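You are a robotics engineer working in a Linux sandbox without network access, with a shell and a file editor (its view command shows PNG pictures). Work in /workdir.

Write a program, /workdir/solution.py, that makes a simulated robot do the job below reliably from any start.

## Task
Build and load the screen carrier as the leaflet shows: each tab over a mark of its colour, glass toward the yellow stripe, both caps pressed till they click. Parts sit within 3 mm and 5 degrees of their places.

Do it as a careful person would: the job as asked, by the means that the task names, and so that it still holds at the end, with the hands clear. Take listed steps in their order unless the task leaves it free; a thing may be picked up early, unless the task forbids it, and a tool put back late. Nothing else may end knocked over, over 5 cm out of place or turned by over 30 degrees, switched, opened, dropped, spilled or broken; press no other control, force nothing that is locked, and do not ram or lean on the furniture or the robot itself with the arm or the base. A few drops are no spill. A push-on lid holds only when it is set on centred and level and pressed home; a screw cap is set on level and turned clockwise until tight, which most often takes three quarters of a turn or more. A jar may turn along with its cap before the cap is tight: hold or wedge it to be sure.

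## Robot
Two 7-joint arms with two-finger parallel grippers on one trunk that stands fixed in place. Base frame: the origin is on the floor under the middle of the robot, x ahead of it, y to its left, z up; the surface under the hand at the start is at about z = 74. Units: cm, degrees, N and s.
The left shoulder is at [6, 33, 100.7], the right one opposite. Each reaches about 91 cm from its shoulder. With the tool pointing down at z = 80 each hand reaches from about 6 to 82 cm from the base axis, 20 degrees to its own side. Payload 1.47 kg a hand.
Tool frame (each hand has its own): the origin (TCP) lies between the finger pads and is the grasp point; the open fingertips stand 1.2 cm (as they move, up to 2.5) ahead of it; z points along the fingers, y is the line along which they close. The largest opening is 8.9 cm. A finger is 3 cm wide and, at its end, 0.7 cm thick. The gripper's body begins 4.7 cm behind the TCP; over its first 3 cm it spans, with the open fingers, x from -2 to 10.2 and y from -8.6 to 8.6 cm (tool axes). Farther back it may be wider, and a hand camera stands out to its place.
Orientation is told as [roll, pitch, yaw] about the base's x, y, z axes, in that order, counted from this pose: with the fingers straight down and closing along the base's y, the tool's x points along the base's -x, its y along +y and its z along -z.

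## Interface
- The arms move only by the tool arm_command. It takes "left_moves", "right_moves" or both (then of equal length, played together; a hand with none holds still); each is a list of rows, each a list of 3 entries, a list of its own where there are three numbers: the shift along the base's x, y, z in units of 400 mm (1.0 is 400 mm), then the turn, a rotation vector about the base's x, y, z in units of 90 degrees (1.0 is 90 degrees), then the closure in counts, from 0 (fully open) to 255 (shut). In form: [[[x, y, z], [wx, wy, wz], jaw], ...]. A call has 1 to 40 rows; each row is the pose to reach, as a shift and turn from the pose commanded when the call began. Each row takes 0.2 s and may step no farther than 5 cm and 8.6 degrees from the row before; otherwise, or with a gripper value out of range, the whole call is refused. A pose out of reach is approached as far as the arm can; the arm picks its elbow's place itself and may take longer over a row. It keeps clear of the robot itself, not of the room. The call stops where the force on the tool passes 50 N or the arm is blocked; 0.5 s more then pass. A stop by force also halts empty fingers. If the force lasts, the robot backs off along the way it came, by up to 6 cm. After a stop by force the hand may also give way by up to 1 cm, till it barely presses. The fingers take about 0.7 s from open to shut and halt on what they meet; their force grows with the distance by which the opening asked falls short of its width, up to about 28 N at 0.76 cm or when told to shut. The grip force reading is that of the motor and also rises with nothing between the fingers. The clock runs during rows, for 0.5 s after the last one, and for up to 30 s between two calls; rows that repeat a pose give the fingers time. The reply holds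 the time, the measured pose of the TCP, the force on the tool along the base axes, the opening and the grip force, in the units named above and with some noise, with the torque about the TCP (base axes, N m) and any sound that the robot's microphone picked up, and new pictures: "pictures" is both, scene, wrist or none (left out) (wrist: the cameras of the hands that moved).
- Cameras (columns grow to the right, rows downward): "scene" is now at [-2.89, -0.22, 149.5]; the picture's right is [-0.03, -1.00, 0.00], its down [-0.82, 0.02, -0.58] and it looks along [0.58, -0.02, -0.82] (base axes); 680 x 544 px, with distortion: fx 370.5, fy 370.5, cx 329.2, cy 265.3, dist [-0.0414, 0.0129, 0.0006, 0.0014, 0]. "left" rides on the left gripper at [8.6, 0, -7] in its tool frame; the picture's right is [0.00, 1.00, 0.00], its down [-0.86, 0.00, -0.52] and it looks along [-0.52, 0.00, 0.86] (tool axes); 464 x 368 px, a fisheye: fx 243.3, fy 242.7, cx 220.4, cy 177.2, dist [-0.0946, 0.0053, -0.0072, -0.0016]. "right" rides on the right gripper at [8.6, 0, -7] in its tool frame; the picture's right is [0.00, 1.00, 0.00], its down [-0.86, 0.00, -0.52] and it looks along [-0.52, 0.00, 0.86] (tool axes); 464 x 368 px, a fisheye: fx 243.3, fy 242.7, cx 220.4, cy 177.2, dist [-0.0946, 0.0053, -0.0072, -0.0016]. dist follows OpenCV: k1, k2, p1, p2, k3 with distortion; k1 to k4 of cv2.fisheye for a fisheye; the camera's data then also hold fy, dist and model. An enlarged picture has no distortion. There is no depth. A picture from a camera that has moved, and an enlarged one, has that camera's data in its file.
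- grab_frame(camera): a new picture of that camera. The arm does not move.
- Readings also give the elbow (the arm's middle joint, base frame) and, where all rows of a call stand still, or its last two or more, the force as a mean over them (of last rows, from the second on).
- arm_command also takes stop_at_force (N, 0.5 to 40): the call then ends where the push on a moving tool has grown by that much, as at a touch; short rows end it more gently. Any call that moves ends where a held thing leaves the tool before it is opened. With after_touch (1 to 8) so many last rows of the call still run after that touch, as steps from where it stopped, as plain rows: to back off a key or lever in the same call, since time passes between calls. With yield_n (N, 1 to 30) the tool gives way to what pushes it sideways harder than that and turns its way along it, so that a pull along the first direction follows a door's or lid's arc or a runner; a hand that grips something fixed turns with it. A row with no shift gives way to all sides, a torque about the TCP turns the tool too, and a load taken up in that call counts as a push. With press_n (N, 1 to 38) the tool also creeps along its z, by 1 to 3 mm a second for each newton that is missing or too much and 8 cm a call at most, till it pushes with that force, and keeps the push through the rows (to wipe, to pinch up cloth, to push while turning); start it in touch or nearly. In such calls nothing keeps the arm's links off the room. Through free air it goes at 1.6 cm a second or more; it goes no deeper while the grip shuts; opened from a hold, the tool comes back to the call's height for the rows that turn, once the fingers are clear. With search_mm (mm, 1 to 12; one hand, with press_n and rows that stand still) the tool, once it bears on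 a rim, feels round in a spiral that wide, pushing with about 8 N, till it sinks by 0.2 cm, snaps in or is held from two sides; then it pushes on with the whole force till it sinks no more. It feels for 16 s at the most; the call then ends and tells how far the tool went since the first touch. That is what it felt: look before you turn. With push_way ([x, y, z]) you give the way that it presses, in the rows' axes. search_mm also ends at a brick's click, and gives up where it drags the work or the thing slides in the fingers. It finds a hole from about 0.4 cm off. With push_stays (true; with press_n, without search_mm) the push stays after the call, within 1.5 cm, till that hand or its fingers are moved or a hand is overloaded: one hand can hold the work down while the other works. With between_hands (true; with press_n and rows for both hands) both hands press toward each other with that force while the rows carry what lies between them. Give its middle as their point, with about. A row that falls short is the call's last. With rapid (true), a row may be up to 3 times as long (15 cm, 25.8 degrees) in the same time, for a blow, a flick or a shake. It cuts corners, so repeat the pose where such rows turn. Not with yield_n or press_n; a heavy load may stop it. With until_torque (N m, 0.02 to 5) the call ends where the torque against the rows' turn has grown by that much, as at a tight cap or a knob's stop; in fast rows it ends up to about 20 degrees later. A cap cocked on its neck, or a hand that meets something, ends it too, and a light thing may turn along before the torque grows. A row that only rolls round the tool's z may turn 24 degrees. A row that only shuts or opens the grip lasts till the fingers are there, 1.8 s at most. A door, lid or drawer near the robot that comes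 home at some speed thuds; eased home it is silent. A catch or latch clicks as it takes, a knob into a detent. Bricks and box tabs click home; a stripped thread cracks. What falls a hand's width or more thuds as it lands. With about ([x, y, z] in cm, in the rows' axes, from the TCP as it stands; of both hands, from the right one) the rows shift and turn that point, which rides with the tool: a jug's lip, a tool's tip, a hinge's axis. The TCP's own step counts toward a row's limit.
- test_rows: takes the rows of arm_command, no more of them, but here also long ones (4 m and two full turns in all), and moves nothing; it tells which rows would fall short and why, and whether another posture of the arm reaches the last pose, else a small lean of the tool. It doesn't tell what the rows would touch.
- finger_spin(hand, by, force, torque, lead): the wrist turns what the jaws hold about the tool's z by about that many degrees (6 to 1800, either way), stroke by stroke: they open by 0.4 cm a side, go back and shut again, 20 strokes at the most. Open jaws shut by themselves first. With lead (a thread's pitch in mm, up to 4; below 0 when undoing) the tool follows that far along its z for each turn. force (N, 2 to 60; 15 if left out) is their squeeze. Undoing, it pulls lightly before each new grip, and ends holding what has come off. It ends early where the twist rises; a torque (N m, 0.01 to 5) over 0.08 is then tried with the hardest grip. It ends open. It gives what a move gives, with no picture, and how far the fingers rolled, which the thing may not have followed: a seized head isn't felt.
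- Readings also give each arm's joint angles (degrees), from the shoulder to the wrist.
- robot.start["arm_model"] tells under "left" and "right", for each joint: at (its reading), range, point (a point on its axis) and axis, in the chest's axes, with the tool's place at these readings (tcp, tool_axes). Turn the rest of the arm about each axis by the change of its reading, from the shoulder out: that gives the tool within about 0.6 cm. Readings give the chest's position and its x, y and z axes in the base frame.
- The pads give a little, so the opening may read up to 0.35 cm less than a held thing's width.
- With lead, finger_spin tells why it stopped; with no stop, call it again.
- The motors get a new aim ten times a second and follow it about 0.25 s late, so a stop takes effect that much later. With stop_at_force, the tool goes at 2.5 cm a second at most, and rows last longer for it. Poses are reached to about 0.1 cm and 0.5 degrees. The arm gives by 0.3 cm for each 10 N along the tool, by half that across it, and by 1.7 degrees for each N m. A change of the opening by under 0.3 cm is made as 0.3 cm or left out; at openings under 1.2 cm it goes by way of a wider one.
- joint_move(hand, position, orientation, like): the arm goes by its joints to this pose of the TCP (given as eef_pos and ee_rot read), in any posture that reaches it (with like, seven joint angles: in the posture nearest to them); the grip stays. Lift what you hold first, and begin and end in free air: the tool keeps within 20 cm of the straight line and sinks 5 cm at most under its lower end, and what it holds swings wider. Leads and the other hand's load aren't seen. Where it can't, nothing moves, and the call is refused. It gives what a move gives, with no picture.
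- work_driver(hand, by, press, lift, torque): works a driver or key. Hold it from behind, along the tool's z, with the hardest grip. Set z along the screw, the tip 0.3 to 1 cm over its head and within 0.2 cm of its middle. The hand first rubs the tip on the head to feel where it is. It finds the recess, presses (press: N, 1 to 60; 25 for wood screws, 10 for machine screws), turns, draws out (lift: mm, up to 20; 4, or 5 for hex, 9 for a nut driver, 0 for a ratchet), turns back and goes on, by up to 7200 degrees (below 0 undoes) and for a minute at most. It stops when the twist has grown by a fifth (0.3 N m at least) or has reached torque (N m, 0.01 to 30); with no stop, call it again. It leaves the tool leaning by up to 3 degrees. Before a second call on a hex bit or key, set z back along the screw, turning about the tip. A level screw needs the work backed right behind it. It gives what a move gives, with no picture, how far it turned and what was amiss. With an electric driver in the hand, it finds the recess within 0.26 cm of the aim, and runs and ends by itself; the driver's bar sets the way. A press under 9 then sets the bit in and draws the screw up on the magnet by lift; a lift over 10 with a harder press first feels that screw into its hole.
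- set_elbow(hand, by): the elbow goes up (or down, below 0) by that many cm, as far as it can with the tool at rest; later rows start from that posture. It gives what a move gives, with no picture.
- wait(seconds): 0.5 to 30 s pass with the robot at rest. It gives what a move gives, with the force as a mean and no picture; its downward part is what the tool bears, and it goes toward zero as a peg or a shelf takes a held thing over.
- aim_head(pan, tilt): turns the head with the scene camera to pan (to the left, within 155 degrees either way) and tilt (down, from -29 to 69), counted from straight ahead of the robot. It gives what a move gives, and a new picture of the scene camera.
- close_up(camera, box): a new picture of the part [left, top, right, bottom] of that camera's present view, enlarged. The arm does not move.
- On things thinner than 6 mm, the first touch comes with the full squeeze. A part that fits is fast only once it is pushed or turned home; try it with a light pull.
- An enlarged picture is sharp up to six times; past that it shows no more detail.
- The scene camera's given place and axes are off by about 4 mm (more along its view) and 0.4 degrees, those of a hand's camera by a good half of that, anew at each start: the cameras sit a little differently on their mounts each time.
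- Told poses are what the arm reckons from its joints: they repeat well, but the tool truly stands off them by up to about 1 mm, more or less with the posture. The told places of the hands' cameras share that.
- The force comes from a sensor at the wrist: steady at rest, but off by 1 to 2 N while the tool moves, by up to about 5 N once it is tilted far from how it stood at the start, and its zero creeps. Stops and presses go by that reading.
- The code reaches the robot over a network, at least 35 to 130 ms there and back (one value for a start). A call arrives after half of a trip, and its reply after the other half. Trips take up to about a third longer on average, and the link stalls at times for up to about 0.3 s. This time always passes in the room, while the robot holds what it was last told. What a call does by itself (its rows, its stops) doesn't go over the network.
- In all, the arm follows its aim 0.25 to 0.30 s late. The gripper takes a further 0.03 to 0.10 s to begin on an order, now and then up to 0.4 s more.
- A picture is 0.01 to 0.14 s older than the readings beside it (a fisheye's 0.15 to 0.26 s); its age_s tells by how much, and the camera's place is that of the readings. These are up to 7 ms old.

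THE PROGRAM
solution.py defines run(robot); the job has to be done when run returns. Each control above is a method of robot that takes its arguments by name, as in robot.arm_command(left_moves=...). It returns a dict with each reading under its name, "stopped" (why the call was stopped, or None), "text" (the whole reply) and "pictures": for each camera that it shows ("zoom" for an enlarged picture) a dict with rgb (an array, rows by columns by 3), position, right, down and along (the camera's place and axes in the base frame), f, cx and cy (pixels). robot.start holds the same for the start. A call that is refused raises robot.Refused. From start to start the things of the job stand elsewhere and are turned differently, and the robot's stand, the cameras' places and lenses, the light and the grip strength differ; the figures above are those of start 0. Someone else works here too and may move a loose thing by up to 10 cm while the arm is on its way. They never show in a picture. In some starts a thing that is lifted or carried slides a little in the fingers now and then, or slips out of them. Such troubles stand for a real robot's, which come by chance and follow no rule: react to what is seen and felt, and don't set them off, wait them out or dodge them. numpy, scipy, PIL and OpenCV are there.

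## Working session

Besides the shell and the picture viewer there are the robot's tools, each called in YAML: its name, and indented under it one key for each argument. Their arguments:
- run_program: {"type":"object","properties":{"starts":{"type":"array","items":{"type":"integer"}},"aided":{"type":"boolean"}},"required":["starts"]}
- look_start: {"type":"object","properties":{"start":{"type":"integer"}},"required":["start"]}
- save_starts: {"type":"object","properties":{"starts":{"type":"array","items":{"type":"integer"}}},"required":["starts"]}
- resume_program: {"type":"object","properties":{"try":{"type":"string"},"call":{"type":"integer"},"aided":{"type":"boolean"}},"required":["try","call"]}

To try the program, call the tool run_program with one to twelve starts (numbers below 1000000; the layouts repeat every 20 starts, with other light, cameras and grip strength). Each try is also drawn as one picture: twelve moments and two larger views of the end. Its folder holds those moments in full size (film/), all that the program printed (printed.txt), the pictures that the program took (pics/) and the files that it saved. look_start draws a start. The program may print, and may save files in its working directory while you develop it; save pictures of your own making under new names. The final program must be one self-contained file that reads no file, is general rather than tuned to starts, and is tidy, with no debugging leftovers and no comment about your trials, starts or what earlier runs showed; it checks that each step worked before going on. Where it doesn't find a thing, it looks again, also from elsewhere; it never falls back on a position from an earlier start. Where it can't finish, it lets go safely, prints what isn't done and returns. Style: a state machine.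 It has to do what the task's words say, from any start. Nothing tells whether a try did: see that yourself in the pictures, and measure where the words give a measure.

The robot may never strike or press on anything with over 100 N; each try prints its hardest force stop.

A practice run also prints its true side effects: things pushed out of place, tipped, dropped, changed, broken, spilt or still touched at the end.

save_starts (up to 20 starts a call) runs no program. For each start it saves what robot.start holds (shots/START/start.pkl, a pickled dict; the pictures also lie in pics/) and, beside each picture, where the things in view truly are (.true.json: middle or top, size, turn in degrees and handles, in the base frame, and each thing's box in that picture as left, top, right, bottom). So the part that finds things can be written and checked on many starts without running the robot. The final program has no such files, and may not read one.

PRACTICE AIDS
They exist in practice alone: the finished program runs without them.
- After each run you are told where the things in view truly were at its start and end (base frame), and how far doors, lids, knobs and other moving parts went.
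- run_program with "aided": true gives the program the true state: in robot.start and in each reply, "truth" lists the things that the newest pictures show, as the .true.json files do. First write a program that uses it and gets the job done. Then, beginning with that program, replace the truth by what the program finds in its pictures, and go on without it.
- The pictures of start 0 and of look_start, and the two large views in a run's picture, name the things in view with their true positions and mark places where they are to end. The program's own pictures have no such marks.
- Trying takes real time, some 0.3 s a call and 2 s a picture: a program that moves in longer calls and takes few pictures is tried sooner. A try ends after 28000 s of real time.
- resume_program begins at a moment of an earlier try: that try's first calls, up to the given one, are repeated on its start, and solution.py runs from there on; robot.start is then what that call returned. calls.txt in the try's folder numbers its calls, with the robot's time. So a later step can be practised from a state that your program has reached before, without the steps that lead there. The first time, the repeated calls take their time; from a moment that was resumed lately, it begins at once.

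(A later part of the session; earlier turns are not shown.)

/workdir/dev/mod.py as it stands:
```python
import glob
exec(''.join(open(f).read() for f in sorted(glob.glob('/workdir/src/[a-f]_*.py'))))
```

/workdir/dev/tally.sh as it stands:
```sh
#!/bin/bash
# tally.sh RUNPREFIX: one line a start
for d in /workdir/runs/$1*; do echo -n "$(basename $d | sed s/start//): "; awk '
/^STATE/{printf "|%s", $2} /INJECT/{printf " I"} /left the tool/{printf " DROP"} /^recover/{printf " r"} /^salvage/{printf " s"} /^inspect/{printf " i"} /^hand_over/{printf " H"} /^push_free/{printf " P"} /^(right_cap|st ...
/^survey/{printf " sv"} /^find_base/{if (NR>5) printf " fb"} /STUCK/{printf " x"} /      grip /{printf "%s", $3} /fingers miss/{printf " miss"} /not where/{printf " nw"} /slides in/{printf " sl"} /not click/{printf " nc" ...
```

run_program:
  starts: [1000,1001,1002,1003,1004,1005,1006,1007,1008,1009]

```text
start 1000: the program ran to its end; ended at 904 s after 430 calls; force stops 0; side effects: none; picture: runs/050_start1000/film.png
truly, at the start (base frame, cm): carrier base middle [49.6, -5.1, 74.8], turned -83.0 degrees; ribbed side panel middle [45.8, 22.2, 77.8], turned -87.0 degrees; notched cross rail middle [46.2, 15.0, 77.3], turned 3.0 degrees; ribbed side panel middle [46.0, 18.5, 77.8], turned -87.0 degrees; notched cross rail middle [46.4, 11.2, 77.3], turned 3.0 degrees; keeper bar middle [54.6, 35.8, 74.5], turned 98.0 degrees; green-tabbed screen middle [52.2, -28.6, 78.9], turned -91.0 degrees; green-tabbed screen middle [43.5, -28.5, 78.9], turned -91.0 degrees; green-tabbed screen middle [58.0, -28.7, 78.9], turned 89.0 degrees; purple-tabbed screen middle [40.6, -28.5, 79.0], turned -91.0 degrees; purple-tabbed screen middle [49.3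, -28.6, 79.0], turned 89.0 degrees; red-tabbed screen middle [46.4, -28.5, 79.1], turned -91.0 degrees; red-tabbed screen middle [55.1, -28.6, 79.1], turned -91.0 degrees; locking cap middle [59.6, -42.6, 74.8], turned -136.0 degrees; locking cap middle [66.4, -28.7, 74.8], turned 134.0 degrees; slotted panel holder middle [46.1, 16.9, 74.7], turned -87.0 degrees
truly, at the end (base frame, cm): carrier base middle [49.5, -5.1, 74.8], turned -83.0 degrees; ribbed side panel middle [50.6, -13.4, 77.9], turned 97.0 degrees; notched cross rail middle [40.2, -6.2, 82.6], turned -83.0 degrees; ribbed side panel middle [48.6, 3.2, 77.9], turned -83.0 degrees; notched cross rail middle [58.9, -3.9, 82.6], turned 97.0 degrees; keeper bar middle [49.5, -5.2, 83.7], turned -83.0 degrees; green-tabbed screen middle [44.8, -5.6, 79.9], turned -83.0 degrees; green-tabbed screen middle [42.5, -5.9, 79.9], turned -83.0 degrees; green-tabbed screen middle [47.2, -5.3, 79.9], turned -83.0 degrees; purple-tabbed screen middle [49.6, -5.0, 80.0], turned -83.0 degrees; purple-tabbed screen middle [52.0, -4.7, 80.0], turned -83.0 degrees; red-tabbed screen middle [54.4, -4.4, 80.1], turned -83.0 degrees; red-tabbed screen middle [56.7, -4.1, 80.1], turned -83.0 degrees; locking cap middle [58.9, -3.9, 85.1], turned -113.0 degrees; locking cap middle [40.2, -6.2, 85.1], turned 174.0 degrees; slotted screen holder middle [49.3, -28.6, 75.1], turned -91.0 degrees
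The carrier is built and loaded.

start 1001: the program ran to its end; ended at 570 s after 307 calls; force stops 0; side effects: none; picture: runs/050_start1001/film.png
truly, at the start (base frame, cm): carrier base middle [58.9, -8.4, 74.8], turned -88.0 degrees; ribbed side panel middle [56.6, 21.9, 77.8], turned -86.0 degrees; notched cross rail middle [57.1, 14.7, 77.3], turned 4.0 degrees; ribbed side panel middle [56.9, 18.1, 77.8], turned -86.0 degrees; notched cross rail middle [57.3, 10.9, 77.3], turned 4.0 degrees; keeper bar middle [53.2, 35.6, 74.5], turned -102.0 degrees; green-tabbed screen middle [55.8, -30.9, 78.9], turned -87.0 degrees; green-tabbed screen middle [47.2, -31.4, 78.9], turned -87.0 degrees; green-tabbed screen middle [61.6, -30.6, 78.9], turned 93.0 degrees; purple-tabbed screen middle [44.3, -31.6, 79.0], turned -87.0 degrees; purple-tabbed screen middle [53.0, -31.1, 79.0], turned 93.0 degrees; red-tabbed screen middle [50.1, -31.3, 79.1], turned -87.0 degrees; red-tabbed screen middle [58.7, -30.7, 79.1], turned -87.0 degrees; locking cap middle [41.1, -48.4, 74.8], turned 167.0 degrees; locking cap middle [56.7, -44.7, 74.8], turned -163.0 degrees; slotted screen holder middle [53.0, -31.1, 75.1], turned -87.0 degrees
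truly, at the end (base frame, cm): carrier base middle [58.8, -8.4, 74.8], turned -88.0 degrees; ribbed side panel middle [59.2, -16.7, 77.9], turned 92.0 degrees; notched cross rail middle [49.4, -8.8, 82.6], turned -88.0 degrees; ribbed side panel middle [58.5, 0.0, 77.9], turned -88.0 degrees; notched cross rail middle [68.2, -7.9, 82.6], turned 92.0 degrees; keeper bar middle [58.7, -8.3, 83.7], turned 93.0 degrees; green-tabbed screen middle [54.0, -8.5, 79.9], turned -87.0 degrees; green-tabbed screen middle [56.4, -8.4, 79.9], turned -88.0 degrees; green-tabbed screen middle [51.6, -8.6, 79.9], turned -88.0 degrees; purple-tabbed screen middle [61.2, -8.2, 80.0], turned -88.0 degrees; purple-tabbed screen middle [58.8, -8.3, 80.0], turned -88.0 degrees; red-tabbed screen middle [63.5, -8.1, 80.1], turned -88.0 degrees; red-tabbed screen middle [66.0, -8.0, 80.1], turned -88.0 degrees; locking cap middle [49.4, -8.8, 85.1], turned -161.0 degrees; locking cap middle [68.2, -7.9, 85.1], turned -145.0 degrees; slotted screen holder middle [52.9, -31.1, 75.1], turned -87.0 degrees
The carrier is built and loaded.

start 1002: the program ran to its end; ended at 627 s after 330 calls; force stops 0; side effects: none; picture: runs/050_start1002/film.png
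truly, at the start (base frame, cm): carrier base middle [58.1, 4.1, 74.8], turned 91.0 degrees; ribbed side panel middle [64.3, 36.2, 77.8], turned -92.0 degrees; notched cross rail middle [64.1, 29.0, 77.3], turned -2.0 degrees; ribbed side panel middle [64.2, 32.4, 77.8], turned -92.0 degrees; notched cross rail middle [64.0, 25.2, 77.3], turned -2.0 degrees; keeper bar middle [74.9, 54.3, 74.5], turned -49.0 degrees; green-tabbed screen middle [62.7, -18.0, 78.9], turned -91.0 degrees; green-tabbed screen middle [54.0, -17.8, 78.9], turned -91.0 degrees; green-tabbed screen middle [68.5, -18.2, 78.9], turned 89.0 degrees; purple-tabbed screen middle [51.1, -17.8, 79.0], turned -91.0 degrees; purple-tabbed screen middle [59.8, -18.0, 79.0], turned 89.0 degrees; red-tabbed screen middle [56.9, -17.9, 79.1], turned -91.0 degrees; red-tabbed screen middle [65.6, -18.1, 79.1], turned -91.0 degrees; locking cap middle [48.0, -32.6, 74.8], turned -67.0 degrees; locking cap middle [77.2, -17.8, 74.8], turned 41.0 degrees
truly, at the end (base frame, cm): carrier base middle [58.2, 4.0, 74.8], turned 91.0 degrees; ribbed side panel middle [58.4, -4.3, 77.9], turned 91.0 degrees; notched cross rail middle [67.7, 4.2, 82.6], turned -89.0 degrees; ribbed side panel middle [58.1, 12.4, 77.9], turned -89.0 degrees; notched cross rail middle [48.9, 3.8, 82.6], turned -89.0 degrees; keeper bar middle [58.3, 4.0, 83.7], turned -89.0 degrees; green-tabbed screen middle [63.1, 4.1, 79.9], turned 91.0 degrees; green-tabbed screen middle [60.7, 4.0, 79.9], turned 91.0 degrees; green-tabbed screen middle [65.4, 4.1, 79.9], turned 91.0 degrees; purple-tabbed screen middle [55.9, 3.9, 80.0], turned 91.0 degrees; purple-tabbed screen middle [58.3, 4.0, 80.0], turned 91.0 degrees; red-tabbed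 screen middle [53.5, 3.9, 80.1], turned 91.0 degrees; red-tabbed screen middle [51.0, 3.8, 80.1], turned 91.0 degrees; locking cap middle [48.9, 3.8, 85.1], turned -124.0 degrees; locking cap middle [67.7, 4.2, 85.1], turned 87.0 degrees
The carrier is built and loaded.

start 1003: the program ran to its end; ended at 606 s after 325 calls; force stops 0; side effects: none; picture: runs/050_start1003/film.png
truly, at the start (base frame, cm): carrier base middle [58.3, -10.0, 74.8], turned -90.0 degrees; ribbed side panel middle [57.7, 16.5, 77.8], turned -95.0 degrees; notched cross rail middle [57.1, 9.2, 77.3], turned -5.0 degrees; ribbed side panel middle [57.4, 12.7, 77.8], turned -95.0 degrees; notched cross rail middle [56.8, 5.4, 77.3], turned -5.0 degrees; keeper bar middle [69.8, 27.5, 74.5], turned 110.0 degrees; green-tabbed screen middle [63.3, -31.3, 78.9], turned -89.0 degrees; green-tabbed screen middle [54.6, -31.4, 78.9], turned -89.0 degrees; green-tabbed screen middle [69.1, -31.2, 78.9], turned 91.0 degrees; purple-tabbed screen middle [51.7, -31.4, 79.0], turned -89.0 degrees; purple-tabbed screen middle [60.4, -31.3, 79.0], turned 91.0 degrees; red-tabbed screen middle [57.5, -31.4, 79.1], turned -89.0 degrees; red-tabbed screen middle [66.2, -31.2, 79.1], turned -89.0 degrees; locking cap middle [73.0, -44.5, 74.8], turned -30.0 degrees; locking cap middle [44.6, -40.3, 74.8], turned 100.0 degrees; slotted screen holder middle [60.4, -31.3, 75.1], turned -89.0 degrees
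truly, at the end (base frame, cm): carrier base middle [58.3, -10.0, 74.8], turned -90.0 degrees; ribbed side panel middle [58.3, -1.6, 77.9], turned -90.0 degrees; notched cross rail middle [49.0, -10.0, 82.6], turned 90.0 degrees; ribbed side panel middle [58.4, -18.3, 77.9], turned 90.0 degrees; notched cross rail middle [67.8, -9.9, 82.6], turned 90.0 degrees; keeper bar middle [58.3, -10.0, 83.7], turned -89.0 degrees; green-tabbed screen middle [53.6, -10.0, 79.9], turned -90.0 degrees; green-tabbed screen middle [56.0, -10.0, 79.9], turned -90.0 degrees; green-tabbed screen middle [51.2, -10.0, 79.9], turned -90.0 degrees; purple-tabbed screen middle [60.7, -10.0, 80.0], turned -90.0 degrees; purple-tabbed screen middle [58.4, -10.0, 80.0], turned -90.0 degrees; red-tabbed screen middle [63.1, -10.0, 80.1], turned -90.0 degrees; red-tabbed screen middle [65.5, -10.0, 80.1], turned -90.0 degrees; locking cap middle [67.8, -9.9, 85.1], turned -14.0 degrees; locking cap middle [49.0, -10.0, 85.1], turned -65.0 degrees; slotted screen holder middle [60.4, -31.3, 75.1], turned -89.0 degrees
The carrier is built and loaded.

start 1004: the program ran to its end; ended at 588 s after 304 calls; force stops 0; side effects: none; picture: runs/050_start1004/film.png
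truly, at the start (base frame, cm): carrier base middle [56.5, -5.2, 74.8], turned -75.0 degrees; ribbed side panel middle [62.9, 25.6, 77.8], turned -93.0 degrees; notched cross rail middle [62.6, 18.3, 77.3], turned -3.0 degrees; ribbed side panel middle [62.7, 21.8, 77.8], turned -93.0 degrees; notched cross rail middle [62.4, 14.5, 77.3], turned -3.0 degrees; keeper bar middle [60.9, 41.3, 74.5], turned -97.0 degrees; green-tabbed screen middle [64.0, -32.8, 78.9], turned -85.0 degrees; green-tabbed screen middle [55.4, -33.6, 78.9], turned -85.0 degrees; green-tabbed screen middle [69.8, -32.3, 78.9], turned 95.0 degrees; purple-tabbed screen middle [52.5, -33.8, 79.0], turned -85.0 degrees; purple-tabbed screen middle [61.2, -33.1, 79.0], turned 95.0 degrees; red-tabbed screen middle [58.3, -33.3, 79.1], turned -85.0 degrees; red-tabbed screen middle [66.9, -32.5, 79.1], turned -85.0 degrees; locking cap middle [40.6, -45.7, 74.8], turned 116.0 degrees; locking cap middle [39.8, -26.5, 74.8], turned 18.0 degrees; slotted panel holder middle [62.7, 20.2, 74.7], turned -93.0 degrees
truly, at the end (base frame, cm): carrier base middle [56.5, -5.2, 74.8], turned -75.0 degrees; ribbed side panel middle [54.3, 2.8, 77.9], turned -75.0 degrees; notched cross rail middle [65.6, -2.8, 82.6], turned 105.0 degrees; ribbed side panel middle [58.6, -13.3, 77.9], turned 105.0 degrees; notched cross rail middle [47.4, -7.7, 82.6], turned -75.0 degrees; keeper bar middle [56.5, -5.2, 83.7], turned 105.0 degrees; green-tabbed screen middle [51.9, -6.6, 79.9], turned -75.0 degrees; green-tabbed screen middle [54.2, -5.9, 79.9], turned -75.0 degrees; green-tabbed screen middle [49.5, -7.2, 79.9], turned -75.0 degrees; purple-tabbed screen middle [58.8, -4.7, 80.0], turned -75.0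 degrees; purple-tabbed screen middle [56.5, -5.3, 80.0], turned -75.0 degrees; red-tabbed screen middle [61.1, -4.1, 80.1], turned -75.0 degrees; red-tabbed screen middle [63.5, -3.4, 80.1], turned -75.0 degrees; locking cap middle [65.6, -2.8, 85.1], turned 161.0 degrees; locking cap middle [47.4, -7.7, 85.1], turned 33.0 degrees; slotted screen holder middle [61.2, -33.1, 75.1], turned -85.0 degrees
The carrier is built and loaded.

start 1005: the program ran to its end; ended at 697 s after 357 calls; force stops 0; side effects: none; picture: runs/050_start1005/film.png
truly, at the start (base frame, cm): carrier base middle [58.6, -1.2, 74.8], turned -103.0 degrees; ribbed side panel middle [57.5, 27.3, 77.8], turned -85.0 degrees; notched cross rail middle [58.2, 20.1, 77.3], turned 5.0 degrees; ribbed side panel middle [57.9, 23.5, 77.8], turned -85.0 degrees; notched cross rail middle [58.5, 16.3, 77.3], turned 5.0 degrees; keeper bar middle [54.9, 36.2, 74.5], turned 97.0 degrees; green-tabbed screen middle [64.8, -28.7, 78.9], turned -97.0 degrees; green-tabbed screen middle [56.1, -27.7, 78.9], turned -97.0 degrees; green-tabbed screen middle [70.5, -29.4, 78.9], turned 83.0 degrees; purple-tabbed screen middle [53.3, -27.3, 79.0], turned -97.0 degrees; purple-tabbed screen middle [61.9, -28.4, 79.0], turned 83.0 degrees; red-tabbed screen middle [59.0, -28.0, 79.1], turned -97.0 degrees; red-tabbed screen middle [67.7, -29.1, 79.1], turned -97.0 degrees; locking cap middle [47.1, -22.4, 74.8], turned 23.0 degrees; locking cap middle [46.5, -30.8, 74.8], turned -77.0 degrees; slotted panel holder middle [58.0, 22.0, 74.7], turned -85.0 degrees
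truly, at the end (base frame, cm): carrier base middle [58.6, -1.3, 74.8], turned -103.0 degrees; ribbed side panel middle [56.8, -9.4, 77.9], turned 77.0 degrees; notched cross rail middle [49.5, 0.8, 82.6], turned 78.0 degrees; ribbed side panel middle [60.4, 6.9, 77.9], turned -103.0 degrees; notched cross rail middle [67.8, -3.3, 82.6], turned -102.0 degrees; keeper bar middle [58.5, -1.3, 83.7], turned 77.0 degrees; green-tabbed screen middle [53.9, -0.3, 79.9], turned -102.0 degrees; green-tabbed screen middle [56.2, -0.8, 79.9], turned -102.0 degrees; green-tabbed screen middle [51.6, 0.2, 79.9], turned -102.0 degrees; purple-tabbed screen middle [60.9, -1.8, 80.0], turned -102.0 degrees; purple-tabbed screen middle [58.5, -1.3, 80.0], turned -102.0 degrees; red-tabbed screen middle [63.2, -2.4, 80.1], turned -102.0 degrees; red-tabbed screen middle [65.6, -2.9, 80.1], turned -103.0 degrees; locking cap middle [67.8, -3.3, 85.1], turned -48.0 degrees; locking cap middle [49.5, 0.8, 85.1], turned 121.0 degrees
The carrier is built and loaded.

start 1006: the program ran to its end; ended at 573 s after 303 calls; force stops 0; side effects: none; picture: runs/050_start1006/film.png
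truly, at the start (base frame, cm): carrier base middle [55.2, -6.8, 74.8], turned 102.0 degrees; ribbed side panel middle [49.7, 21.3, 77.8], turned -88.0 degrees; notched cross rail middle [50.0, 14.0, 77.3], turned 2.0 degrees; ribbed side panel middle [49.9, 17.5, 77.8], turned -88.0 degrees; notched cross rail middle [50.2, 10.2, 77.3], turned 2.0 degrees; keeper bar middle [55.3, 35.5, 74.5], turned 68.0 degrees; green-tabbed screen middle [62.7, -33.4, 78.9], turned -88.0 degrees; green-tabbed screen middle [54.0, -33.7, 78.9], turned -88.0 degrees; green-tabbed screen middle [68.5, -33.2, 78.9], turned 92.0 degrees; purple-tabbed screen middle [51.1, -33.8, 79.0], turned -88.0 degrees; purple-tabbed screen middle [59.8, -33.5, 79.0], turned 92.0 degrees; red-tabbed screen middle [56.9, -33.6, 79.1], turned -88.0 degrees; red-tabbed screen middle [65.6, -33.3, 79.1], turned -88.0 degrees; locking cap middle [53.8, -57.7, 74.8], turned -48.0 degrees; locking cap middle [45.2, -27.6, 74.8], turned 120.0 degrees; slotted panel holder middle [49.9, 15.9, 74.7], turned -88.0 degrees
truly, at the end (base frame, cm): carrier base middle [55.2, -6.8, 74.8], turned 102.0 degrees; ribbed side panel middle [53.5, 1.3, 77.9], turned -78.0 degrees; notched cross rail middle [46.0, -8.9, 82.6], turned -78.0 degrees; ribbed side panel middle [57.0, -15.0, 77.9], turned 102.0 degrees; notched cross rail middle [64.5, -4.8, 82.6], turned 102.0 degrees; keeper bar middle [55.3, -6.9, 83.7], turned 103.0 degrees; green-tabbed screen middle [60.0, -5.9, 79.9], turned 102.0 degrees; green-tabbed screen middle [57.6, -6.4, 79.9], turned 102.0 degrees; green-tabbed screen middle [62.3, -5.3, 79.9], turned 102.0 degrees; purple-tabbed screen middle [52.9, -7.4, 80.0], turned 102.0 degrees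; purple-tabbed screen middle [55.2, -6.9, 80.0], turned 102.0 degrees; red-tabbed screen middle [50.6, -7.9, 80.1], turned 102.0 degrees; red-tabbed screen middle [48.2, -8.4, 80.1], turned 102.0 degrees; locking cap middle [46.0, -8.9, 85.1], turned 115.0 degrees; locking cap middle [64.5, -4.8, 85.1], turned 148.0 degrees; slotted screen holder middle [59.8, -33.5, 75.1], turned -88.0 degrees
The carrier is built and loaded.

start 1007: the program ran to its end; ended at 668 s after 324 calls; force stops 0; side effects: none; picture: runs/050_start1007/film.png
truly, at the start (base frame, cm): carrier base middle [60.4, 9.3, 74.8], turned -2.0 degrees; ribbed side panel middle [62.9, 37.5, 77.8], turned -81.0 degrees; notched cross rail middle [64.1, 30.4, 77.3], turned 9.0 degrees; ribbed side panel middle [63.6, 33.8, 77.8], turned -81.0 degrees; notched cross rail middle [64.8, 26.6, 77.3], turned 9.0 degrees; keeper bar middle [73.9, 52.0, 74.5], turned 61.0 degrees; green-tabbed screen middle [72.6, -14.6, 78.9], turned -91.0 degrees; green-tabbed screen middle [63.9, -14.4, 78.9], turned -91.0 degrees; green-tabbed screen middle [78.4, -14.7, 78.9], turned 89.0 degrees; purple-tabbed screen middle [61.0, -14.4, 79.0], turned -91.0 degrees; purple-tabbed screen middle [69.7, -14.6, 79.0], turned 89.0 degrees; red-tabbed screen middle [66.8, -14.5, 79.1], turned -91.0 degrees; red-tabbed screen middle [75.5, -14.7, 79.1], turned -91.0 degrees; locking cap middle [80.3, -28.7, 74.8], turned -55.0 degrees; slotted panel holder middle [63.8, 32.2, 74.7], turned -81.0 degrees; slotted screen holder middle [69.7, -14.6, 75.1], turned -91.0 degrees
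truly, at the end (base frame, cm): carrier base middle [60.5, 9.3, 74.8], turned -2.0 degrees; ribbed side panel middle [52.1, 9.6, 77.9], turned -2.0 degrees; notched cross rail middle [60.8, 18.7, 82.6], turned -2.0 degrees; ribbed side panel middle [68.8, 9.0, 77.9], turned 178.0 degrees; notched cross rail middle [60.2, -0.1, 82.6], turned -2.0 degrees; keeper bar middle [60.5, 9.3, 83.7], turned 179.0 degrees; green-tabbed screen middle [60.3, 4.6, 79.9], turned -2.0 degrees; green-tabbed screen middle [60.4, 6.9, 79.9], turned -2.0 degrees; green-tabbed screen middle [60.3, 2.2, 79.9], turned -2.0 degrees; purple-tabbed screen middle [60.6, 11.7, 80.0], turned -2.0 degrees; purple-tabbed screen middle [60.5, 9.4, 80.0], turned -2.0 degrees; red-tabbed screen middle [60.7, 16.5, 80.1], turned -2.0 degrees; red-tabbed screen middle [60.6, 14.1, 80.1], turned -2.0 degrees; locking cap middle [60.2, -0.1, 85.1], turned 170.0 degrees; locking cap middle [60.8, 18.7, 85.1], turned 4.0 degrees
The carrier is built and loaded.

start 1008: the program ran to its end; ended at 694 s after 359 calls; force stops 0; side effects: none; picture: runs/050_start1008/film.png
truly, at the start (base frame, cm): carrier base middle [67.1, 1.0, 74.8], turned -99.0 degrees; ribbed side panel middle [65.3, 30.8, 77.8], turned -105.0 degrees; notched cross rail middle [63.5, 23.8, 77.3], turned -15.0 degrees; ribbed side panel middle [64.4, 27.1, 77.8], turned -105.0 degrees; notched cross rail middle [62.5, 20.1, 77.3], turned -15.0 degrees; keeper bar middle [67.8, 45.4, 74.5], turned 67.0 degrees; green-tabbed screen middle [69.6, -23.1, 78.9], turned -84.0 degrees; green-tabbed screen middle [60.9, -23.9, 78.9], turned -84.0 degrees; green-tabbed screen middle [75.3, -22.5, 78.9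], turned 96.0 degrees; purple-tabbed screen middle [58.0, -24.2, 79.0], turned -84.0 degrees; purple-tabbed screen middle [66.7, -23.4, 79.0], turned 96.0 degrees; red-tabbed screen middle [63.8, -23.7, 79.1], turned -84.0 degrees; red-tabbed screen middle [72.5, -22.8, 79.1], turned -84.0 degrees; locking cap middle [61.4, -41.5, 74.8], turned 20.0 degrees; locking cap middle [50.4, -22.5, 74.8], turned -123.0 degrees; slotted screen holder middle [66.7, -23.4, 75.1], turned -84.0 degrees
truly, at the end (base frame, cm): carrier base middle [58.6, 2.7, 74.8], turned -98.0 degrees; ribbed side panel middle [59.8, 11.0, 77.9], turned -98.0 degrees; notched cross rail middle [49.3, 4.1, 82.6], turned 82.0 degrees; ribbed side panel middle [57.4, -5.5, 77.9], turned 82.0 degrees; notched cross rail middle [68.0, 1.3, 82.6], turned 82.0 degrees; keeper bar middle [58.7, 2.6, 83.7], turned 82.0 degrees; green-tabbed screen middle [53.8, 3.5, 79.9], turned -98.0 degrees; green-tabbed screen middle [56.3, 3.1, 79.9], turned -98.0 degrees; green-tabbed screen middle [51.6, 3.8, 79.9], turned -98.0 degrees; purple-tabbed screen middle [61.0, 2.4, 80.0], turned -98.0 degrees; purple-tabbed screen middle [58.6, 2.8, 80.0], turned -99.0 degrees; red-tabbed screen middle [63.4, 2.1, 80.1], turned -99.0 degrees; red-tabbed screen middle [65.7, 1.8, 80.1], turned -98.0 degrees; locking cap middle [49.3, 4.1, 85.1], turned -33.0 degrees; locking cap middle [68.0, 1.3, 85.1], turned -95.0 degrees
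The carrier is built and loaded.

start 1009: the program ran to its end; ended at 797 s after 392 calls; force stops 0; side effects: none; picture: runs/050_start1009/film.png
truly, at the start (base frame, cm): carrier base middle [59.2, 5.0, 74.8], turned -91.0 degrees; ribbed side panel middle [62.1, 31.1, 77.8], turned -95.0 degrees; notched cross rail middle [61.5, 23.8, 77.3], turned -5.0 degrees; ribbed side panel middle [61.8, 27.3, 77.8], turned -95.0 degrees; notched cross rail middle [61.2, 20.0, 77.3], turned -5.0 degrees; keeper bar middle [68.7, 49.9, 74.5], turned -31.0 degrees; green-tabbed screen middle [61.7, -20.7, 78.9], turned -104.0 degrees; green-tabbed screen middle [53.2, -18.6, 78.9], turned -104.0 degrees; green-tabbed screen middle [67.3, -22.1, 78.9], turned 76.0 degrees; purple-tabbed screen middle [50.4, -17.9, 79.0], turned -104.0 degrees; purple-tabbed screen middle [58.9, -20.0, 79.0], turned 76.0 degrees; red-tabbed screen middle [56.1, -19.3, 79.1], turned -104.0 degrees; red-tabbed screen middle [64.5, -21.4, 79.1], turned -104.0 degrees; locking cap middle [72.5, -36.8, 74.8], turned -57.0 degrees; locking cap middle [52.8, -36.5, 74.8], turned 26.0 degrees; slotted panel holder middle [61.7, 25.7, 74.7], turned -95.0 degrees
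truly, at the end (base frame, cm): carrier base middle [59.2, 5.0, 74.8], turned -91.0 degrees; ribbed side panel middle [59.3, 13.3, 77.9], turned -91.0 degrees; notched cross rail middle [68.6, 4.9, 82.6], turned 89.0 degrees; ribbed side panel middle [59.1, -3.4, 77.9], turned 89.0 degrees; notched cross rail middle [49.8, 5.1, 82.6], turned 89.0 degrees; keeper bar middle [59.3, 4.9, 83.7], turned -91.0 degrees; green-tabbed screen middle [54.3, 5.1, 79.9], turned -91.0 degrees; green-tabbed screen middle [56.7, 5.0, 79.9], turned -91.0 degrees; green-tabbed screen middle [52.0, 5.1, 79.9], turned -90.0 degrees; purple-tabbed screen middle [61.5, 5.0, 80.0], turned -91.0 degrees; purple-tabbed screen middle [59.1, 5.0, 80.0], turned -91.0 degrees; red-tabbed screen middle [64.0, 5.0, 80.1], turned -91.0 degrees; red-tabbed screen middle [66.4, 4.9, 80.1], turned -91.0 degrees; locking cap middle [68.6, 4.9, 85.1], turned 47.0 degrees; locking cap middle [49.8, 5.1, 85.1], turned 70.0 degrees
The carrier is built and loaded.
```

```bash
cd /workdir && cp -r src backup/src_ctx12a; dev/tally.sh 050; python dev/scrstop.py 050; python dev/scrstop.py 043 044 -q
```

```text
050_1000: |0 DROP r sc10.4 i H i H i H i H i H i|4 x x|7 x|14 DONE
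050_1001: |14 DONE
050_1002: |11 DROP r sc0.7 i|12 sv|14 DONE
050_1003: |6 x x|14 DONE
050_1004: |14 DONE
050_1005: |4 x|9 DROP r sc0.0 i|11 miss nw sv|14 DONE
050_1006: |14 DONE
050_1007: |7 x|12 sv|14 DONE
050_1008: |1 nw|6 x x x i|7 x x|14 DONE
050_1009: |0 nw nw nw|1 nw|3 DROP r sc16.3 P r sc9.5 i H i H i|6 x|14 DONE
000 4 h4.9 Fa-0.7 Fc-0.2 Mp+0.07 Mz-0.02 | h5.0 Fa-0.8 Fc+0.3 Mp+0.41 Mz-0.08 | ok
000 7 h4.9 Fa+0.1 Fc-0.1 Mp+0.02 Mz+0.00 | ok
003 6 h4.8 Fa-0.9 Fc+0.4 Mp+0.36 Mz-0.08 | h4.8 Fa-0.9 Fc-1.3 Mp+0.27 Mz+0.03 | ok
005 4 h4.9 Fa-0.7 Fc+0.3 Mp+0.42 Mz-0.04 | ok
007 7 h5.2 Fa-0.2 Fc-0.0 Mp+0.03 Mz+0.01 | ok
008 6 h5.1 Fa-1.0 Fc+0.3 Mp+0.01 Mz+0.02 | h4.9 Fa-2.6 Fc+0.0 Mp+0.23 Mz-0.02 | h5.2 Fa-1.0 Fc-0.1 Mp-0.00 Mz+0.01 | ok
008 7 h5.1 Fa-1.0 Fc-0.1 Mp+0.03 Mz+0.00 | h5.0 Fa-0.6 Fc-0.1 Mp+0.05 Mz+0.01 | ok
009 6 h4.9 Fa-1.9 Fc-0.5 Mp+0.17 Mz+0.01 | ok
8 of 70
28 of 140
```

View /workdir/runs/050_start1008/film.png

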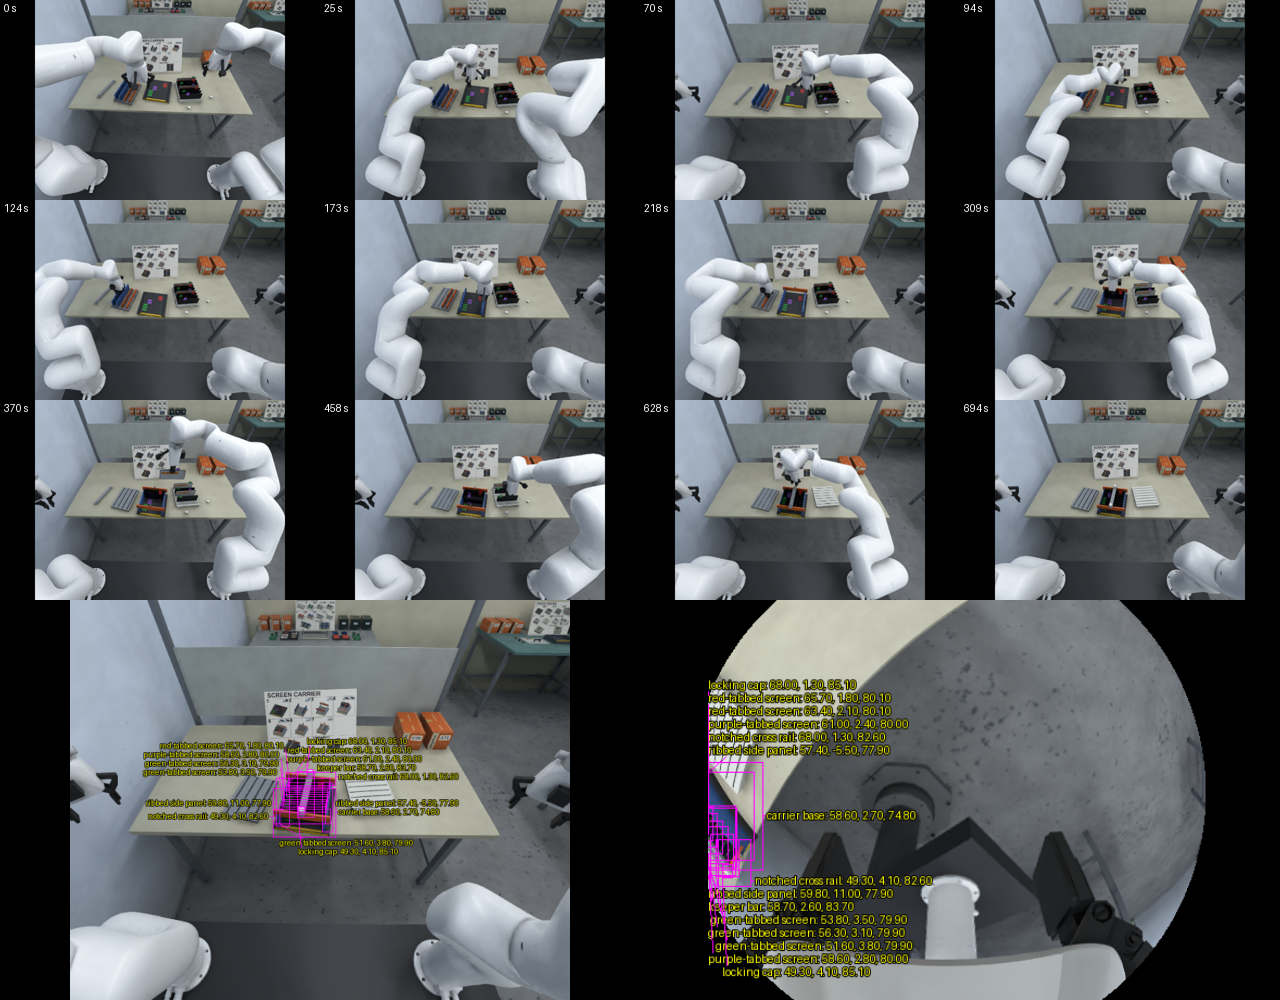

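```bash
cd /workdir && awk '/^recover/{f=1} /^STATE 1 /{f=0} f' runs/050_start1000/log.txt | grep -v "set_elbow\|aim_head" | cut -c1-190 | grep -v "^    #.*n[0-9][0-9] " | head -90
```

```text
recover side panel step 0
    #49 t94 l n8 [50.57 21.64 97.39] [13.0 -7.5 -171.0] F [0.1 0.5 -0.3] M [-0.09 0.02 0.01] o 8.88     
      locate case1 sup 0.87 of 838 at [45.9 21.6 81.1 -177.1 0.3 29.6] None
!! AGAIN the side panel cannot be taken up again
salvage side panel step 0
      grip left c10.4 span 1.1 ov 0.0 tip [-10.5 0.3 -5.4] dir [0.5 -0.2 -0.9] at [57.70 19.86 78.71] [-0.4 -0.3 -0.9]
    #59 t129 l n2 [57.67 19.82 78.68] [27.2 -14.4 147.1] F [0.2 0.3 -0.2] M [-0.04 -0.05 0.02] o 1.32     
      shove ways [5 5 5] [-0 7 12] [0 4 8] [4 2 8]
    #61 t136 l n7 [62.96 25.18 86.68] [27.2 -14.6 147.2] F [0.0 0.5 -1.5] M [-0.05 -0.10 0.04] o 1.32   {'stop_at_force': 7.0}  
inspect side panel step 0
      hand1 0.24/256 0.43/140 0.28/258 0.46/136 moved [3.7 0.1 -3.1 0.2 13.8 0.1] None
    #66 t149 l n5 [49.10 9.92 106.03] [-0.2 0.0 -90.3] F [-0.1 0.3 -1.2] M [0.08 0.04 0.00] o 1.32     
      hand2 0.31/111 0.18/188 0.28/115 0.11/195 moved [-5.2 0.0 2.4 0.0 -22.2 0.0] None
      in hand [-11.7 -0.0 -3.3 0.0 -29.9 0.0] truth None None -> hand_over
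hand_over side panel step 0
      pass c0.9 tip [0.0 0.0 -2.9] dir [-0.2 0.0 -1.0] A [-0.3 -0.2 -0.9] B [43.90 -0.28 105.45] [-0.1 0.4 -0.9]
    #69 t154 l n8 [47.58 11.59 105.26] [-11.8 -17.5 -103.5] F [0.2 0.3 -1.1] M [0.09 0.04 0.01] o 1.32     
    #71 t160 r n1 [44.70 -5.21 116.35] [-12.3 21.7 -111.7] F [-1.6 -0.1 0.7] M [-0.04 -0.24 -0.10] o 3.08     
    #73 t169 r n2 [44.00 -0.31 105.35] [-12.3 21.7 -111.7] F [-1.6 -0.1 0.8] M [-0.04 -0.23 -0.10] o 0.0     
      MISS
    #76 t171 r n2 [44.00 -0.31 105.35] [-12.3 21.7 -111.7] F [-1.5 0.0 0.7] M [-0.04 -0.22 -0.09] o 3.08     
!! AGAIN the hands cannot pass the side panel on
inspect side panel step 0
    #79 t182 l n8 [49.09 9.90 106.04] [-0.1 -0.1 -89.9] F [-0.1 0.2 -1.3] M [0.08 0.05 0.01] o 1.32     
      hand3 0.27/148 0.23/212 0.35/113 0.16/220 moved [-4.3 -0.0 2.2 -0.0 -21.8 0.1] None
    #83 t190 l n5 [49.10 9.92 106.01] [0.0 0.1 90.2] F [0.0 0.2 -1.1] M [-0.13 -0.03 0.02] o 1.32     
      hand4 0.26/247 0.44/132 0.30/247 0.46/130 moved [2.8 0.0 -3.0 0.0 14.3 0.0] None
      in hand [-11.7 0.0 -3.3 0.0 -29.9 -0.0] truth None None -> hand_over
hand_over side panel step 0
      pass c0.9 tip [0.0 0.0 -2.9] dir [-0.2 0.0 -1.0] A [-0.3 -0.2 -0.9] B [43.90 -0.28 105.45] [-0.1 0.4 -0.9]
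    #89 t212 r n2 [43.88 -0.15 105.46] [-12.7 21.7 -112.0] F [-1.6 0.3 0.5] M [-0.07 -0.23 -0.08] o 0.0     
      MISS
    #92 t215 r n2 [43.88 -0.15 105.46] [-12.7 21.7 -112.0] F [-1.5 0.0 0.5] M [-0.04 -0.23 -0.08] o 3.08     
!! AGAIN the hands cannot pass the side panel on
inspect side panel step 0
    #95 t225 l n8 [49.09 9.90 106.03] [-0.1 0.0 -89.8] F [0.0 0.3 -1.1] M [0.08 0.07 0.00] o 1.32     
      hand5 0.22/128 0.21/203 0.32/111 0.18/210 moved [-4.8 0.0 1.9 0.0 -20.6 0.0] None
    #99 t234 l n5 [49.09 9.93 106.02] [0.2 0.0 90.3] F [0.0 0.2 -1.3] M [-0.14 -0.05 0.01] o 1.32     
      hand6 0.21/231 0.54/123 0.28/231 0.46/123 moved [1.7 -0.0 -3.2 -0.1 17.2 -0.1] None
      in hand [13.4 0.0 -4.2 180.0 -44.6 0.0] truth None None -> hand_over
hand_over side panel step 0
      pass c0.3 tip [0.0 0.0 -3.2] dir [0.0 0.0 -1.0] A [0.1 -0.2 -1.0] B [44.24 0.39 105.44] [0.2 0.6 -0.8]
    #105 t255 r n2 [44.27 0.49 105.32] [-7.8 -35.3 82.9] F [-1.8 -0.9 1.5] M [-0.01 -0.18 -0.12] o 0.0     
      MISS
    #108 t258 r n2 [44.27 0.49 105.32] [-7.8 -35.3 82.9] F [-1.8 -0.9 1.3] M [-0.01 -0.19 -0.11] o 3.08     
!! AGAIN the hands cannot pass the side panel on
inspect side panel step 0
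    #112 t269 l n7 [49.14 9.91 105.97] [-0.1 0.1 -90.2] F [-0.2 0.1 -1.1] M [0.10 0.01 0.01] o 1.28     
      hand7 0.19/222 0.26/164 0.12/223 0.24/112 moved [5.5 -0.0 3.1 -0.0 29.6 0.0] None
    #116 t278 l n5 [49.11 9.90 106.01] [0.1 0.1 90.1] F [-0.1 0.1 -1.3] M [-0.13 -0.06 0.00] o 1.28     
      hand8 0.51/137 0.19/250 0.52/136 0.25/248 moved [-1.7 0.1 -0.2 -0.2 -0.6 0.1] None
      in hand [15.0 0.0 -4.2 180.0 -45.2 0.0] truth None None -> hand_over
hand_over side panel step 0
      pass c0.3 tip [0.0 0.0 -3.2] dir [0.0 0.0 -1.0] A [0.1 -0.2 -1.0] B [44.24 0.39 105.44] [0.2 0.6 -0.8]
    #122 t300 r n2 [44.23 0.51 105.39] [-7.7 -35.7 82.9] F [-1.7 -1.1 1.2] M [0.02 -0.18 -0.09] o 0.0     
      MISS
    #125 t302 r n2 [44.24 0.51 105.39] [-7.7 -35.7 82.8] F [-1.7 -1.2 1.5] M [0.01 -0.18 -0.09] o 3.08     
    #126 t305 r n9 [41.78 -6.23 115.06] [-7.8 -35.7 82.9] F [-1.9 -1.0 1.3] M [0.01 -0.19 -0.12] o 3.08     
!! AGAIN the hands cannot pass the side panel on
inspect side panel step 0
    #128 t312 l n7 [49.06 9.92 106.52] [0.2 -0.2 -90.1] F [0.0 0.3 -1.2] M [0.08 0.05 0.00] o 1.28     
      hand9 0.18/251 0.16/132 0.16/252 0.23/132 moved [5.1 0.0 3.9 0.0 27.2 0.0] None
    #132 t320 l n5 [49.12 9.94 106.55] [0.2 -0.1 90.2] F [0.1 0.5 -1.3] M [-0.17 0.02 0.01] o 1.12     
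      hand10 0.78/122 0.67/253 0.61/136 0.55/201 moved [0.4 0.1 0.9 -0.5 3.6 0.5] None
      in hand [-14.8 0.0 -3.8 0.0 -41.5 -0.0] truth None None -> hand_over
hand_over side panel step 0
      pass c0.2 tip [0.0 0.0 -3.2] dir [0.0 0.0 -1.0] A [0.2 -0.2 -0.9] B [51.10 0.30 105.37] [-0.0 0.4 -0.9]
    #136 t330 l n7 [46.14 14.26 108.63] [8.6 -17.3 -74.7] F [0.1 0.4 -1.3] M [0.07 0.05 0.00] o 1.08     
    #139 t344 r n2 [51.12 0.45 105.34] [8.9 23.6 -68.6] F [-0.6 0.7 0.6] M [-0.01 -0.25 -0.14] o 1.12     
    #140 t345 l n2 [46.12 14.24 108.61] [8.6 -17.4 -74.8] F [0.2 0.5 -0.2] M [-0.06 0.03 -0.02] o 3.12     
    #141 t347 l n9 [43.48 17.17 119.97] [8.6 -17.4 -74.8] F [0.1 0.5 -0.3] M [-0.08 0.01 -0.02] o 3.12     
!! AGAIN the hands cannot pass the side panel on
inspect side panel step 0
    #143 t354 r n9 [49.15 -9.84 105.97] [-0.3 0.0 -90.2] F [0.3 -0.6 -1.5] M [0.05 0.04 0.01] o 1.08     
      hand11 0.78/124 0.15/214 0.77/113 0.36/239 moved [-2.3 0.1 -0.8 0.4 5.2 -0.6] None
    #147 t363 r n5 [49.17 -9.85 105.98] [-0.2 0.1 90.1] F [0.1 -0.6 -1.5] M [0.11 0.01 0.01] o 1.08     
      hand12 0.86/229 0.87/126 0.61/234 0.86/126 moved [-2.3 -0.1 -1.0 0.1 4.8 0.2] None
      in hand [2.2 0.0 0.2 0.0 -5.0 -0.0] truth None None -> align
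align side panel step 0
    #151 t371 r n6 [46.40 3.10 83.13] [-0.2 -4.8 -173.3] F [0.1 -0.2 -1.5] M [0.02 0.04 0.01] o 1.08   {'stop_at_force': 4.5}  
      load moved [-0.15 -0.02 0.04 -0.06 -0.02 -0.00] 
      fit17 pic152 group sup 0.98 of 195 moved [0.01 -0.01 0.00 0.05 0.00 0.00] at [49.64 -4.96 74.00 6.97] 
insert side panel step 0
    #153 t373 r n2 [46.41 3.08 83.33] [0.0 -2.8 -172.8] F [0.3 -0.2 -1.5] M [0.01 0.07 0.00] o 1.08     
      short ok
release side panel step 0
    #155 t377 r n2 [46.25 3.06 81.43] [-0.1 -4.9 -172.9] F [0.1 -0.1 -0.3] M [0.01 0.01 0.00] o 2.04     
    #156 t378 r n5 [46.21 3.11 85.67] [-0.1 -4.9 -172.9] F [0.0 -0.3 -0.5] M [0.04 0.00 0.00] o 2.04     
check side panel step 0
    #157 t380 r n4 [46.22 3.06 89.23] [-0.2 -4.8 -172.9] F [0.0 -0.3 -0.6] M [0.03 -0.01 0.00] o 8.88     
```

```bash
cd /workdir && awk '/^STATE 0 /{f=1} /^STATE 2 /{f=0} f' runs/050_start1009/log.txt | grep -v "^    #" | cut -c1-190 | head -48
```

```text
STATE 0 call 42
choose side panel step 0
      plan left 0.0 [0.0 0.0 -0.7 0.0 0.0 0.0] [0.0 0.0 -0.7 0.0 0.0 0.0]
find_part side panel step 0
      search pic45 side panel 0.2s 1.01[61.5 31.3 175.0]
      fit15 pic45 side panel sup 0.57 of 120 moved [-0.26 0.12 0.00 -0.07 0.00 0.00] at [61.74 31.16 81.10 174.93] 
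      search pic45 side panel 0.2s 0.99[61.6 31.3 -5.0]
      fit16 pic45 side panel sup 0.71 of 120 moved [0.50 -0.11 0.00 -0.18 0.00 0.00] at [62.09 31.15 81.10 -5.18] 
!! AGAIN the side panel is not where it was seen
choose side panel step 0
      plan left 0.0 [0.0 0.0 -0.7 0.0 0.0 0.0] [0.0 0.0 -0.7 0.0 0.0 0.0]
find_part side panel step 0
      search pic47 side panel 0.2s 0.97[61.0 27.6 176.0]
      fit17 pic47 side panel sup 0.51 of 120 moved [0.00 0.19 0.00 -1.02 0.00 0.00] at [60.98 27.41 81.10 174.98] 
      search pic47 side panel 0.2s 0.93[61.9 27.4 -5.0]
      fit18 pic47 side panel sup 0.75 of 68 moved [-0.13 -0.03 0.00 0.00 0.00 0.00] at [61.77 27.38 81.10 -5.00] 
!! AGAIN the side panel is not where it was seen
choose side panel step 0
      plan left 2.0 [0.0 0.0 -0.7 180.0 0.0 0.0] [0.0 0.0 -0.7 180.0 0.0 0.0]
find_part side panel step 0
      search pic49 side panel 0.2s 1.02[61.9 31.1 -5.2]
      fit19 pic49 side panel sup 0.72 of 120 moved [0.20 0.02 0.00 0.06 0.00 0.00] at [62.09 31.15 81.10 -5.12] 
      search pic49 side panel 0.2s 1.03[61.9 31.1 174.8]
      fit20 pic49 side panel sup 0.97 of 120 moved [-0.20 0.00 0.00 0.15 0.00 0.00] at [62.09 31.13 81.10 174.97] 
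!! AGAIN the side panel is not where it was seen
choose side panel step 0
      plan left 0.0 [0.0 0.0 -0.7 0.0 0.0 0.0] [0.0 0.0 -0.7 0.0 0.0 0.0]
find_part side panel step 0
      search pic51 side panel 0.2s 1.03[61.9 31.2 175.0]
      fit21 pic51 side panel sup 0.97 of 120 moved [-0.20 0.08 0.00 -0.01 0.00 0.00] at [62.08 31.13 81.10 174.97] 
      search pic51 side panel 0.2s 1.03[62.0 31.2 -5.0]
      fit22 pic51 side panel sup 0.72 of 120 moved [0.10 -0.07 0.00 -0.11 0.00 0.00] at [62.08 31.15 81.10 -5.14] 
grasp side panel step 0
align side panel step 0
      load moved [-0.07 -0.01 0.03 -0.12 0.05 0.00] 
      fit23 pic59 group sup 0.95 of 156 moved [0.12 -0.07 0.00 0.03 0.00 0.00] at [59.25 5.04 74.00 -0.65] 
insert side panel step 0
      short ok
release side panel step 0
check side panel step 0
      fit24 pic65 group sup 0.93 of 271 moved [-0.05 0.04 0.00 0.09 0.00 0.00] at [59.20 5.07 74.00 -0.56] 
      panel sup 0.98 of 120 off [-0.04 0.62] 
      fit25 pic65 side panel sup 0.98 of 120 moved [-0.01 -0.00 0.02 -0.01 -0.21 0.00] at [59.33 12.81 81.15 179.27] 
secure side panel step 0
STATE 1 call 65
choose side panel step 1
      plan left 0.0 [0.0 0.0 -0.7 180.0 0.0 0.0] [0.0 0.0 -0.7 180.0 0.0 0.0]
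find_part side panel step 1
```

```bash
cd /workdir && cat dev/handshow.py; cat dev/t_hand.py | head -30; ls runs/050_start1000/*.pkl | tr '\n' ' '; ls runs/*/hand*.pkl | wc -l
```

```text
import sys; sys.path.insert(0,'/workdir/dev')
from cases import *
ims=[]
for a in sys.argv[1:]:
    r,cs=a.split(':')
    for c in cs.split(','):
        d=pickle.load(open(f'/workdir/runs/{r}/hand{c}.pkl','rb')); p=pic(d['picture']); kind=KINDS[d['kind']]
        im=d['picture']['rgb'].copy()
        for x,y in p.project(corners_of([(d['tool']@d['found'][0],*kind.boxes[0])])): cv2.circle(im,(int(x),int(y)),3,(255,0,0),-1)
        s=320/max(im.shape[:2]); im=cv2.resize(im,None,fx=s,fy=s,interpolation=cv2.INTER_AREA); cv2.putText(im,c,(4,16),0,.6,(255,0,255),2); ims.append(im)
grid(ims,4)
# errors of see_in_hand over the saved cases
import sys,time,collections; sys.path.insert(0,'/workdir/dev')
from cases import *
NAMES={"side panel":("ribbed",270,3.3),"cross rail":("notched",0,0.7),"keeper bar":("keeper",90,0.5)}
for c,h in TAB_HEIGHTS.items(): NAMES[f"{c} screen"]=(c,180,(7.4-h)/2)
def err(d,kind,pose):
    name,_,dz=NAMES[kind.name]; c=carry(pose,(0,0,-dz))
    T=[t for t in d['truth'] if name in t['name']]
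    t=min(T,key=lambda t:np.linalg.norm(t['centre']-c)); return pose[:3,:3].T@(t['centre']-c)
res=collections.defaultdict(list); t0=time.time()
for f in sorted(x for p in sys.argv[1].split(',') for x in glob.glob(f'/workdir/runs/{p}*/hand*.pkl')):
    d=pickle.load(open(f,'rb')); kind=KINDS[d['kind']]; things=[Part(KINDS.get(n) or {'table':GROUND,'rack':RACK,'leaflet':LEAFLET}[n],p) for n,p in d['things']]
    s=see_in_hand(pic(d['picture']),Part(kind,d['held']),d['tool'],d['span'],things)
    e=lambda poses:min((err(d,kind,d['tool']@p) for p in poses),key=np.linalg.norm)
    o,n,p=e(d['found']),e([x.pose for x in s]),e([d['held']]); res[kind.name[-6:]].append([np.linalg.norm(x) for x in (p,o,n)])
    if max(np.linalg.norm(o),np.linalg.norm(n))>0.6 and len(sys.argv)>2: print(f[14:-4].replace('start',''),kind.name[-6:],p.round(1),o.round(1),n.round(1),f'{max(x.support for x in s):.2f}')
for k,v in res.items(): v=np.array(v); print(k,len(v),'prior/old/new median',np.median(v,0).round(2),'>0.6:',(v>0.6).sum(0))
print(f'{time.time()-t0:.0f}s')
runs/050_start1000/case1.pkl runs/050_start1000/fits.pkl runs/050_start1000/hand1.pkl runs/050_start1000/hand10.pkl runs/050_start1000/hand11.pkl runs/050_start1000/hand12.pkl runs/050_start1000/hand2.pkl runs/050_start1000/hand3.pkl runs/050_start1000/hand4.pkl runs/050_start1000/hand5.pkl runs/050_start1000/hand6.pkl runs/050_start1000/hand7.pkl runs/050_start1000/hand8.pkl runs/050_start1000/hand9.pkl runs/050_start1000/pass101.pkl runs/050_start1000/pass118.pkl runs/050_start1000/pass134.pkl runs/050_start1000/pass68.pkl runs/050_start1000/pass85.pkl runs/050_start1000/state0.pkl runs/050_start1000/state1.pkl runs/050_start1000/state10.pkl runs/050_start1000/state11.pkl runs/050_start1000/state12.pkl runs/050_start1000/state13.pkl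 runs/050_start1000/state14.pkl runs/050_start1000/state2.pkl runs/050_start1000/state3.pkl runs/050_start1000/state4.pkl runs/050_start1000/state5.pkl runs/050_start1000/state6.pkl runs/050_start1000/state7.pkl runs/050_start1000/state8.pkl runs/050_start1000/state9.pkl 318
```

```bash
cd /workdir && python dev/handshow.py 050_start1000:1,2,5,6,7,8,9,10; cat dev/cases.py
```

```text
import sys,glob,pickle; sys.path.insert(0,'/workdir/dev')
from mod import *
from PIL import Image
KINDS={k.name:k for k in [BASE,HOLDER,PANEL,RAIL,BAR,CAP,*SCREENS.values()]}
def pic(d):
    p=Picture.__new__(Picture); p.__dict__.update(d); p.rgb=p.rgb.astype(np.float32); p.tints={}; return p
def load(f):
    d=pickle.load(open(f,'rb')); P=lambda l:[Part(KINDS[n],p) for n,p in l]
    b=Bench(); b.base,b.holder,b.leaflet,b.built,b.todo,b.loose=d['base'],d['holder'],d['leaflet'],P(d['built']),P(d['todo']),P(d['loose'])
    b.rack=d.get('rack'); d['bench']=b; d['pictures']=[pic(x) for x in d['pictures']]; d['head']=d['head'] and pic(d['head']); d['kind']=KINDS[d['part'][0]]
    d['name']=f.split('/')[-2].replace('start','')+f.split('/')[-1][4:-4].replace('1','').rjust(0)
    return d
def files(pats): return [f for p in pats.split(',') for f in sorted(glob.glob(f'/workdir/runs/{p}/case*.pkl'))]
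def grid(ims,cols,f='/workdir/view/a.png'):
    h=max(i.shape[0] for i in ims); w=max(i.shape[1] for i in ims)
    ims=[np.pad(i,((0,h-i.shape[0]),(0,w-i.shape[1]),(0,0))) for i in ims]; ims+=[ims[0]*0]*(-len(ims)%cols)
    Image.fromarray(np.vstack([np.hstack(ims[k:k+cols]) for k in range(0,len(ims),cols)])).save(f)
if __name__=='__main__':
    ims=[]; which=[int(k) for k in sys.argv[2].split(',')]
    for f in files(sys.argv[1]):
        d=load(f)
        for k in which:
            im=d['pictures'][k].rgb.astype(np.uint8)[:300].copy(); cv2.putText(im,d['name'],(4,16),0,.6,(255,0,255),2); ims.append(im)
    grid(ims,4)
```

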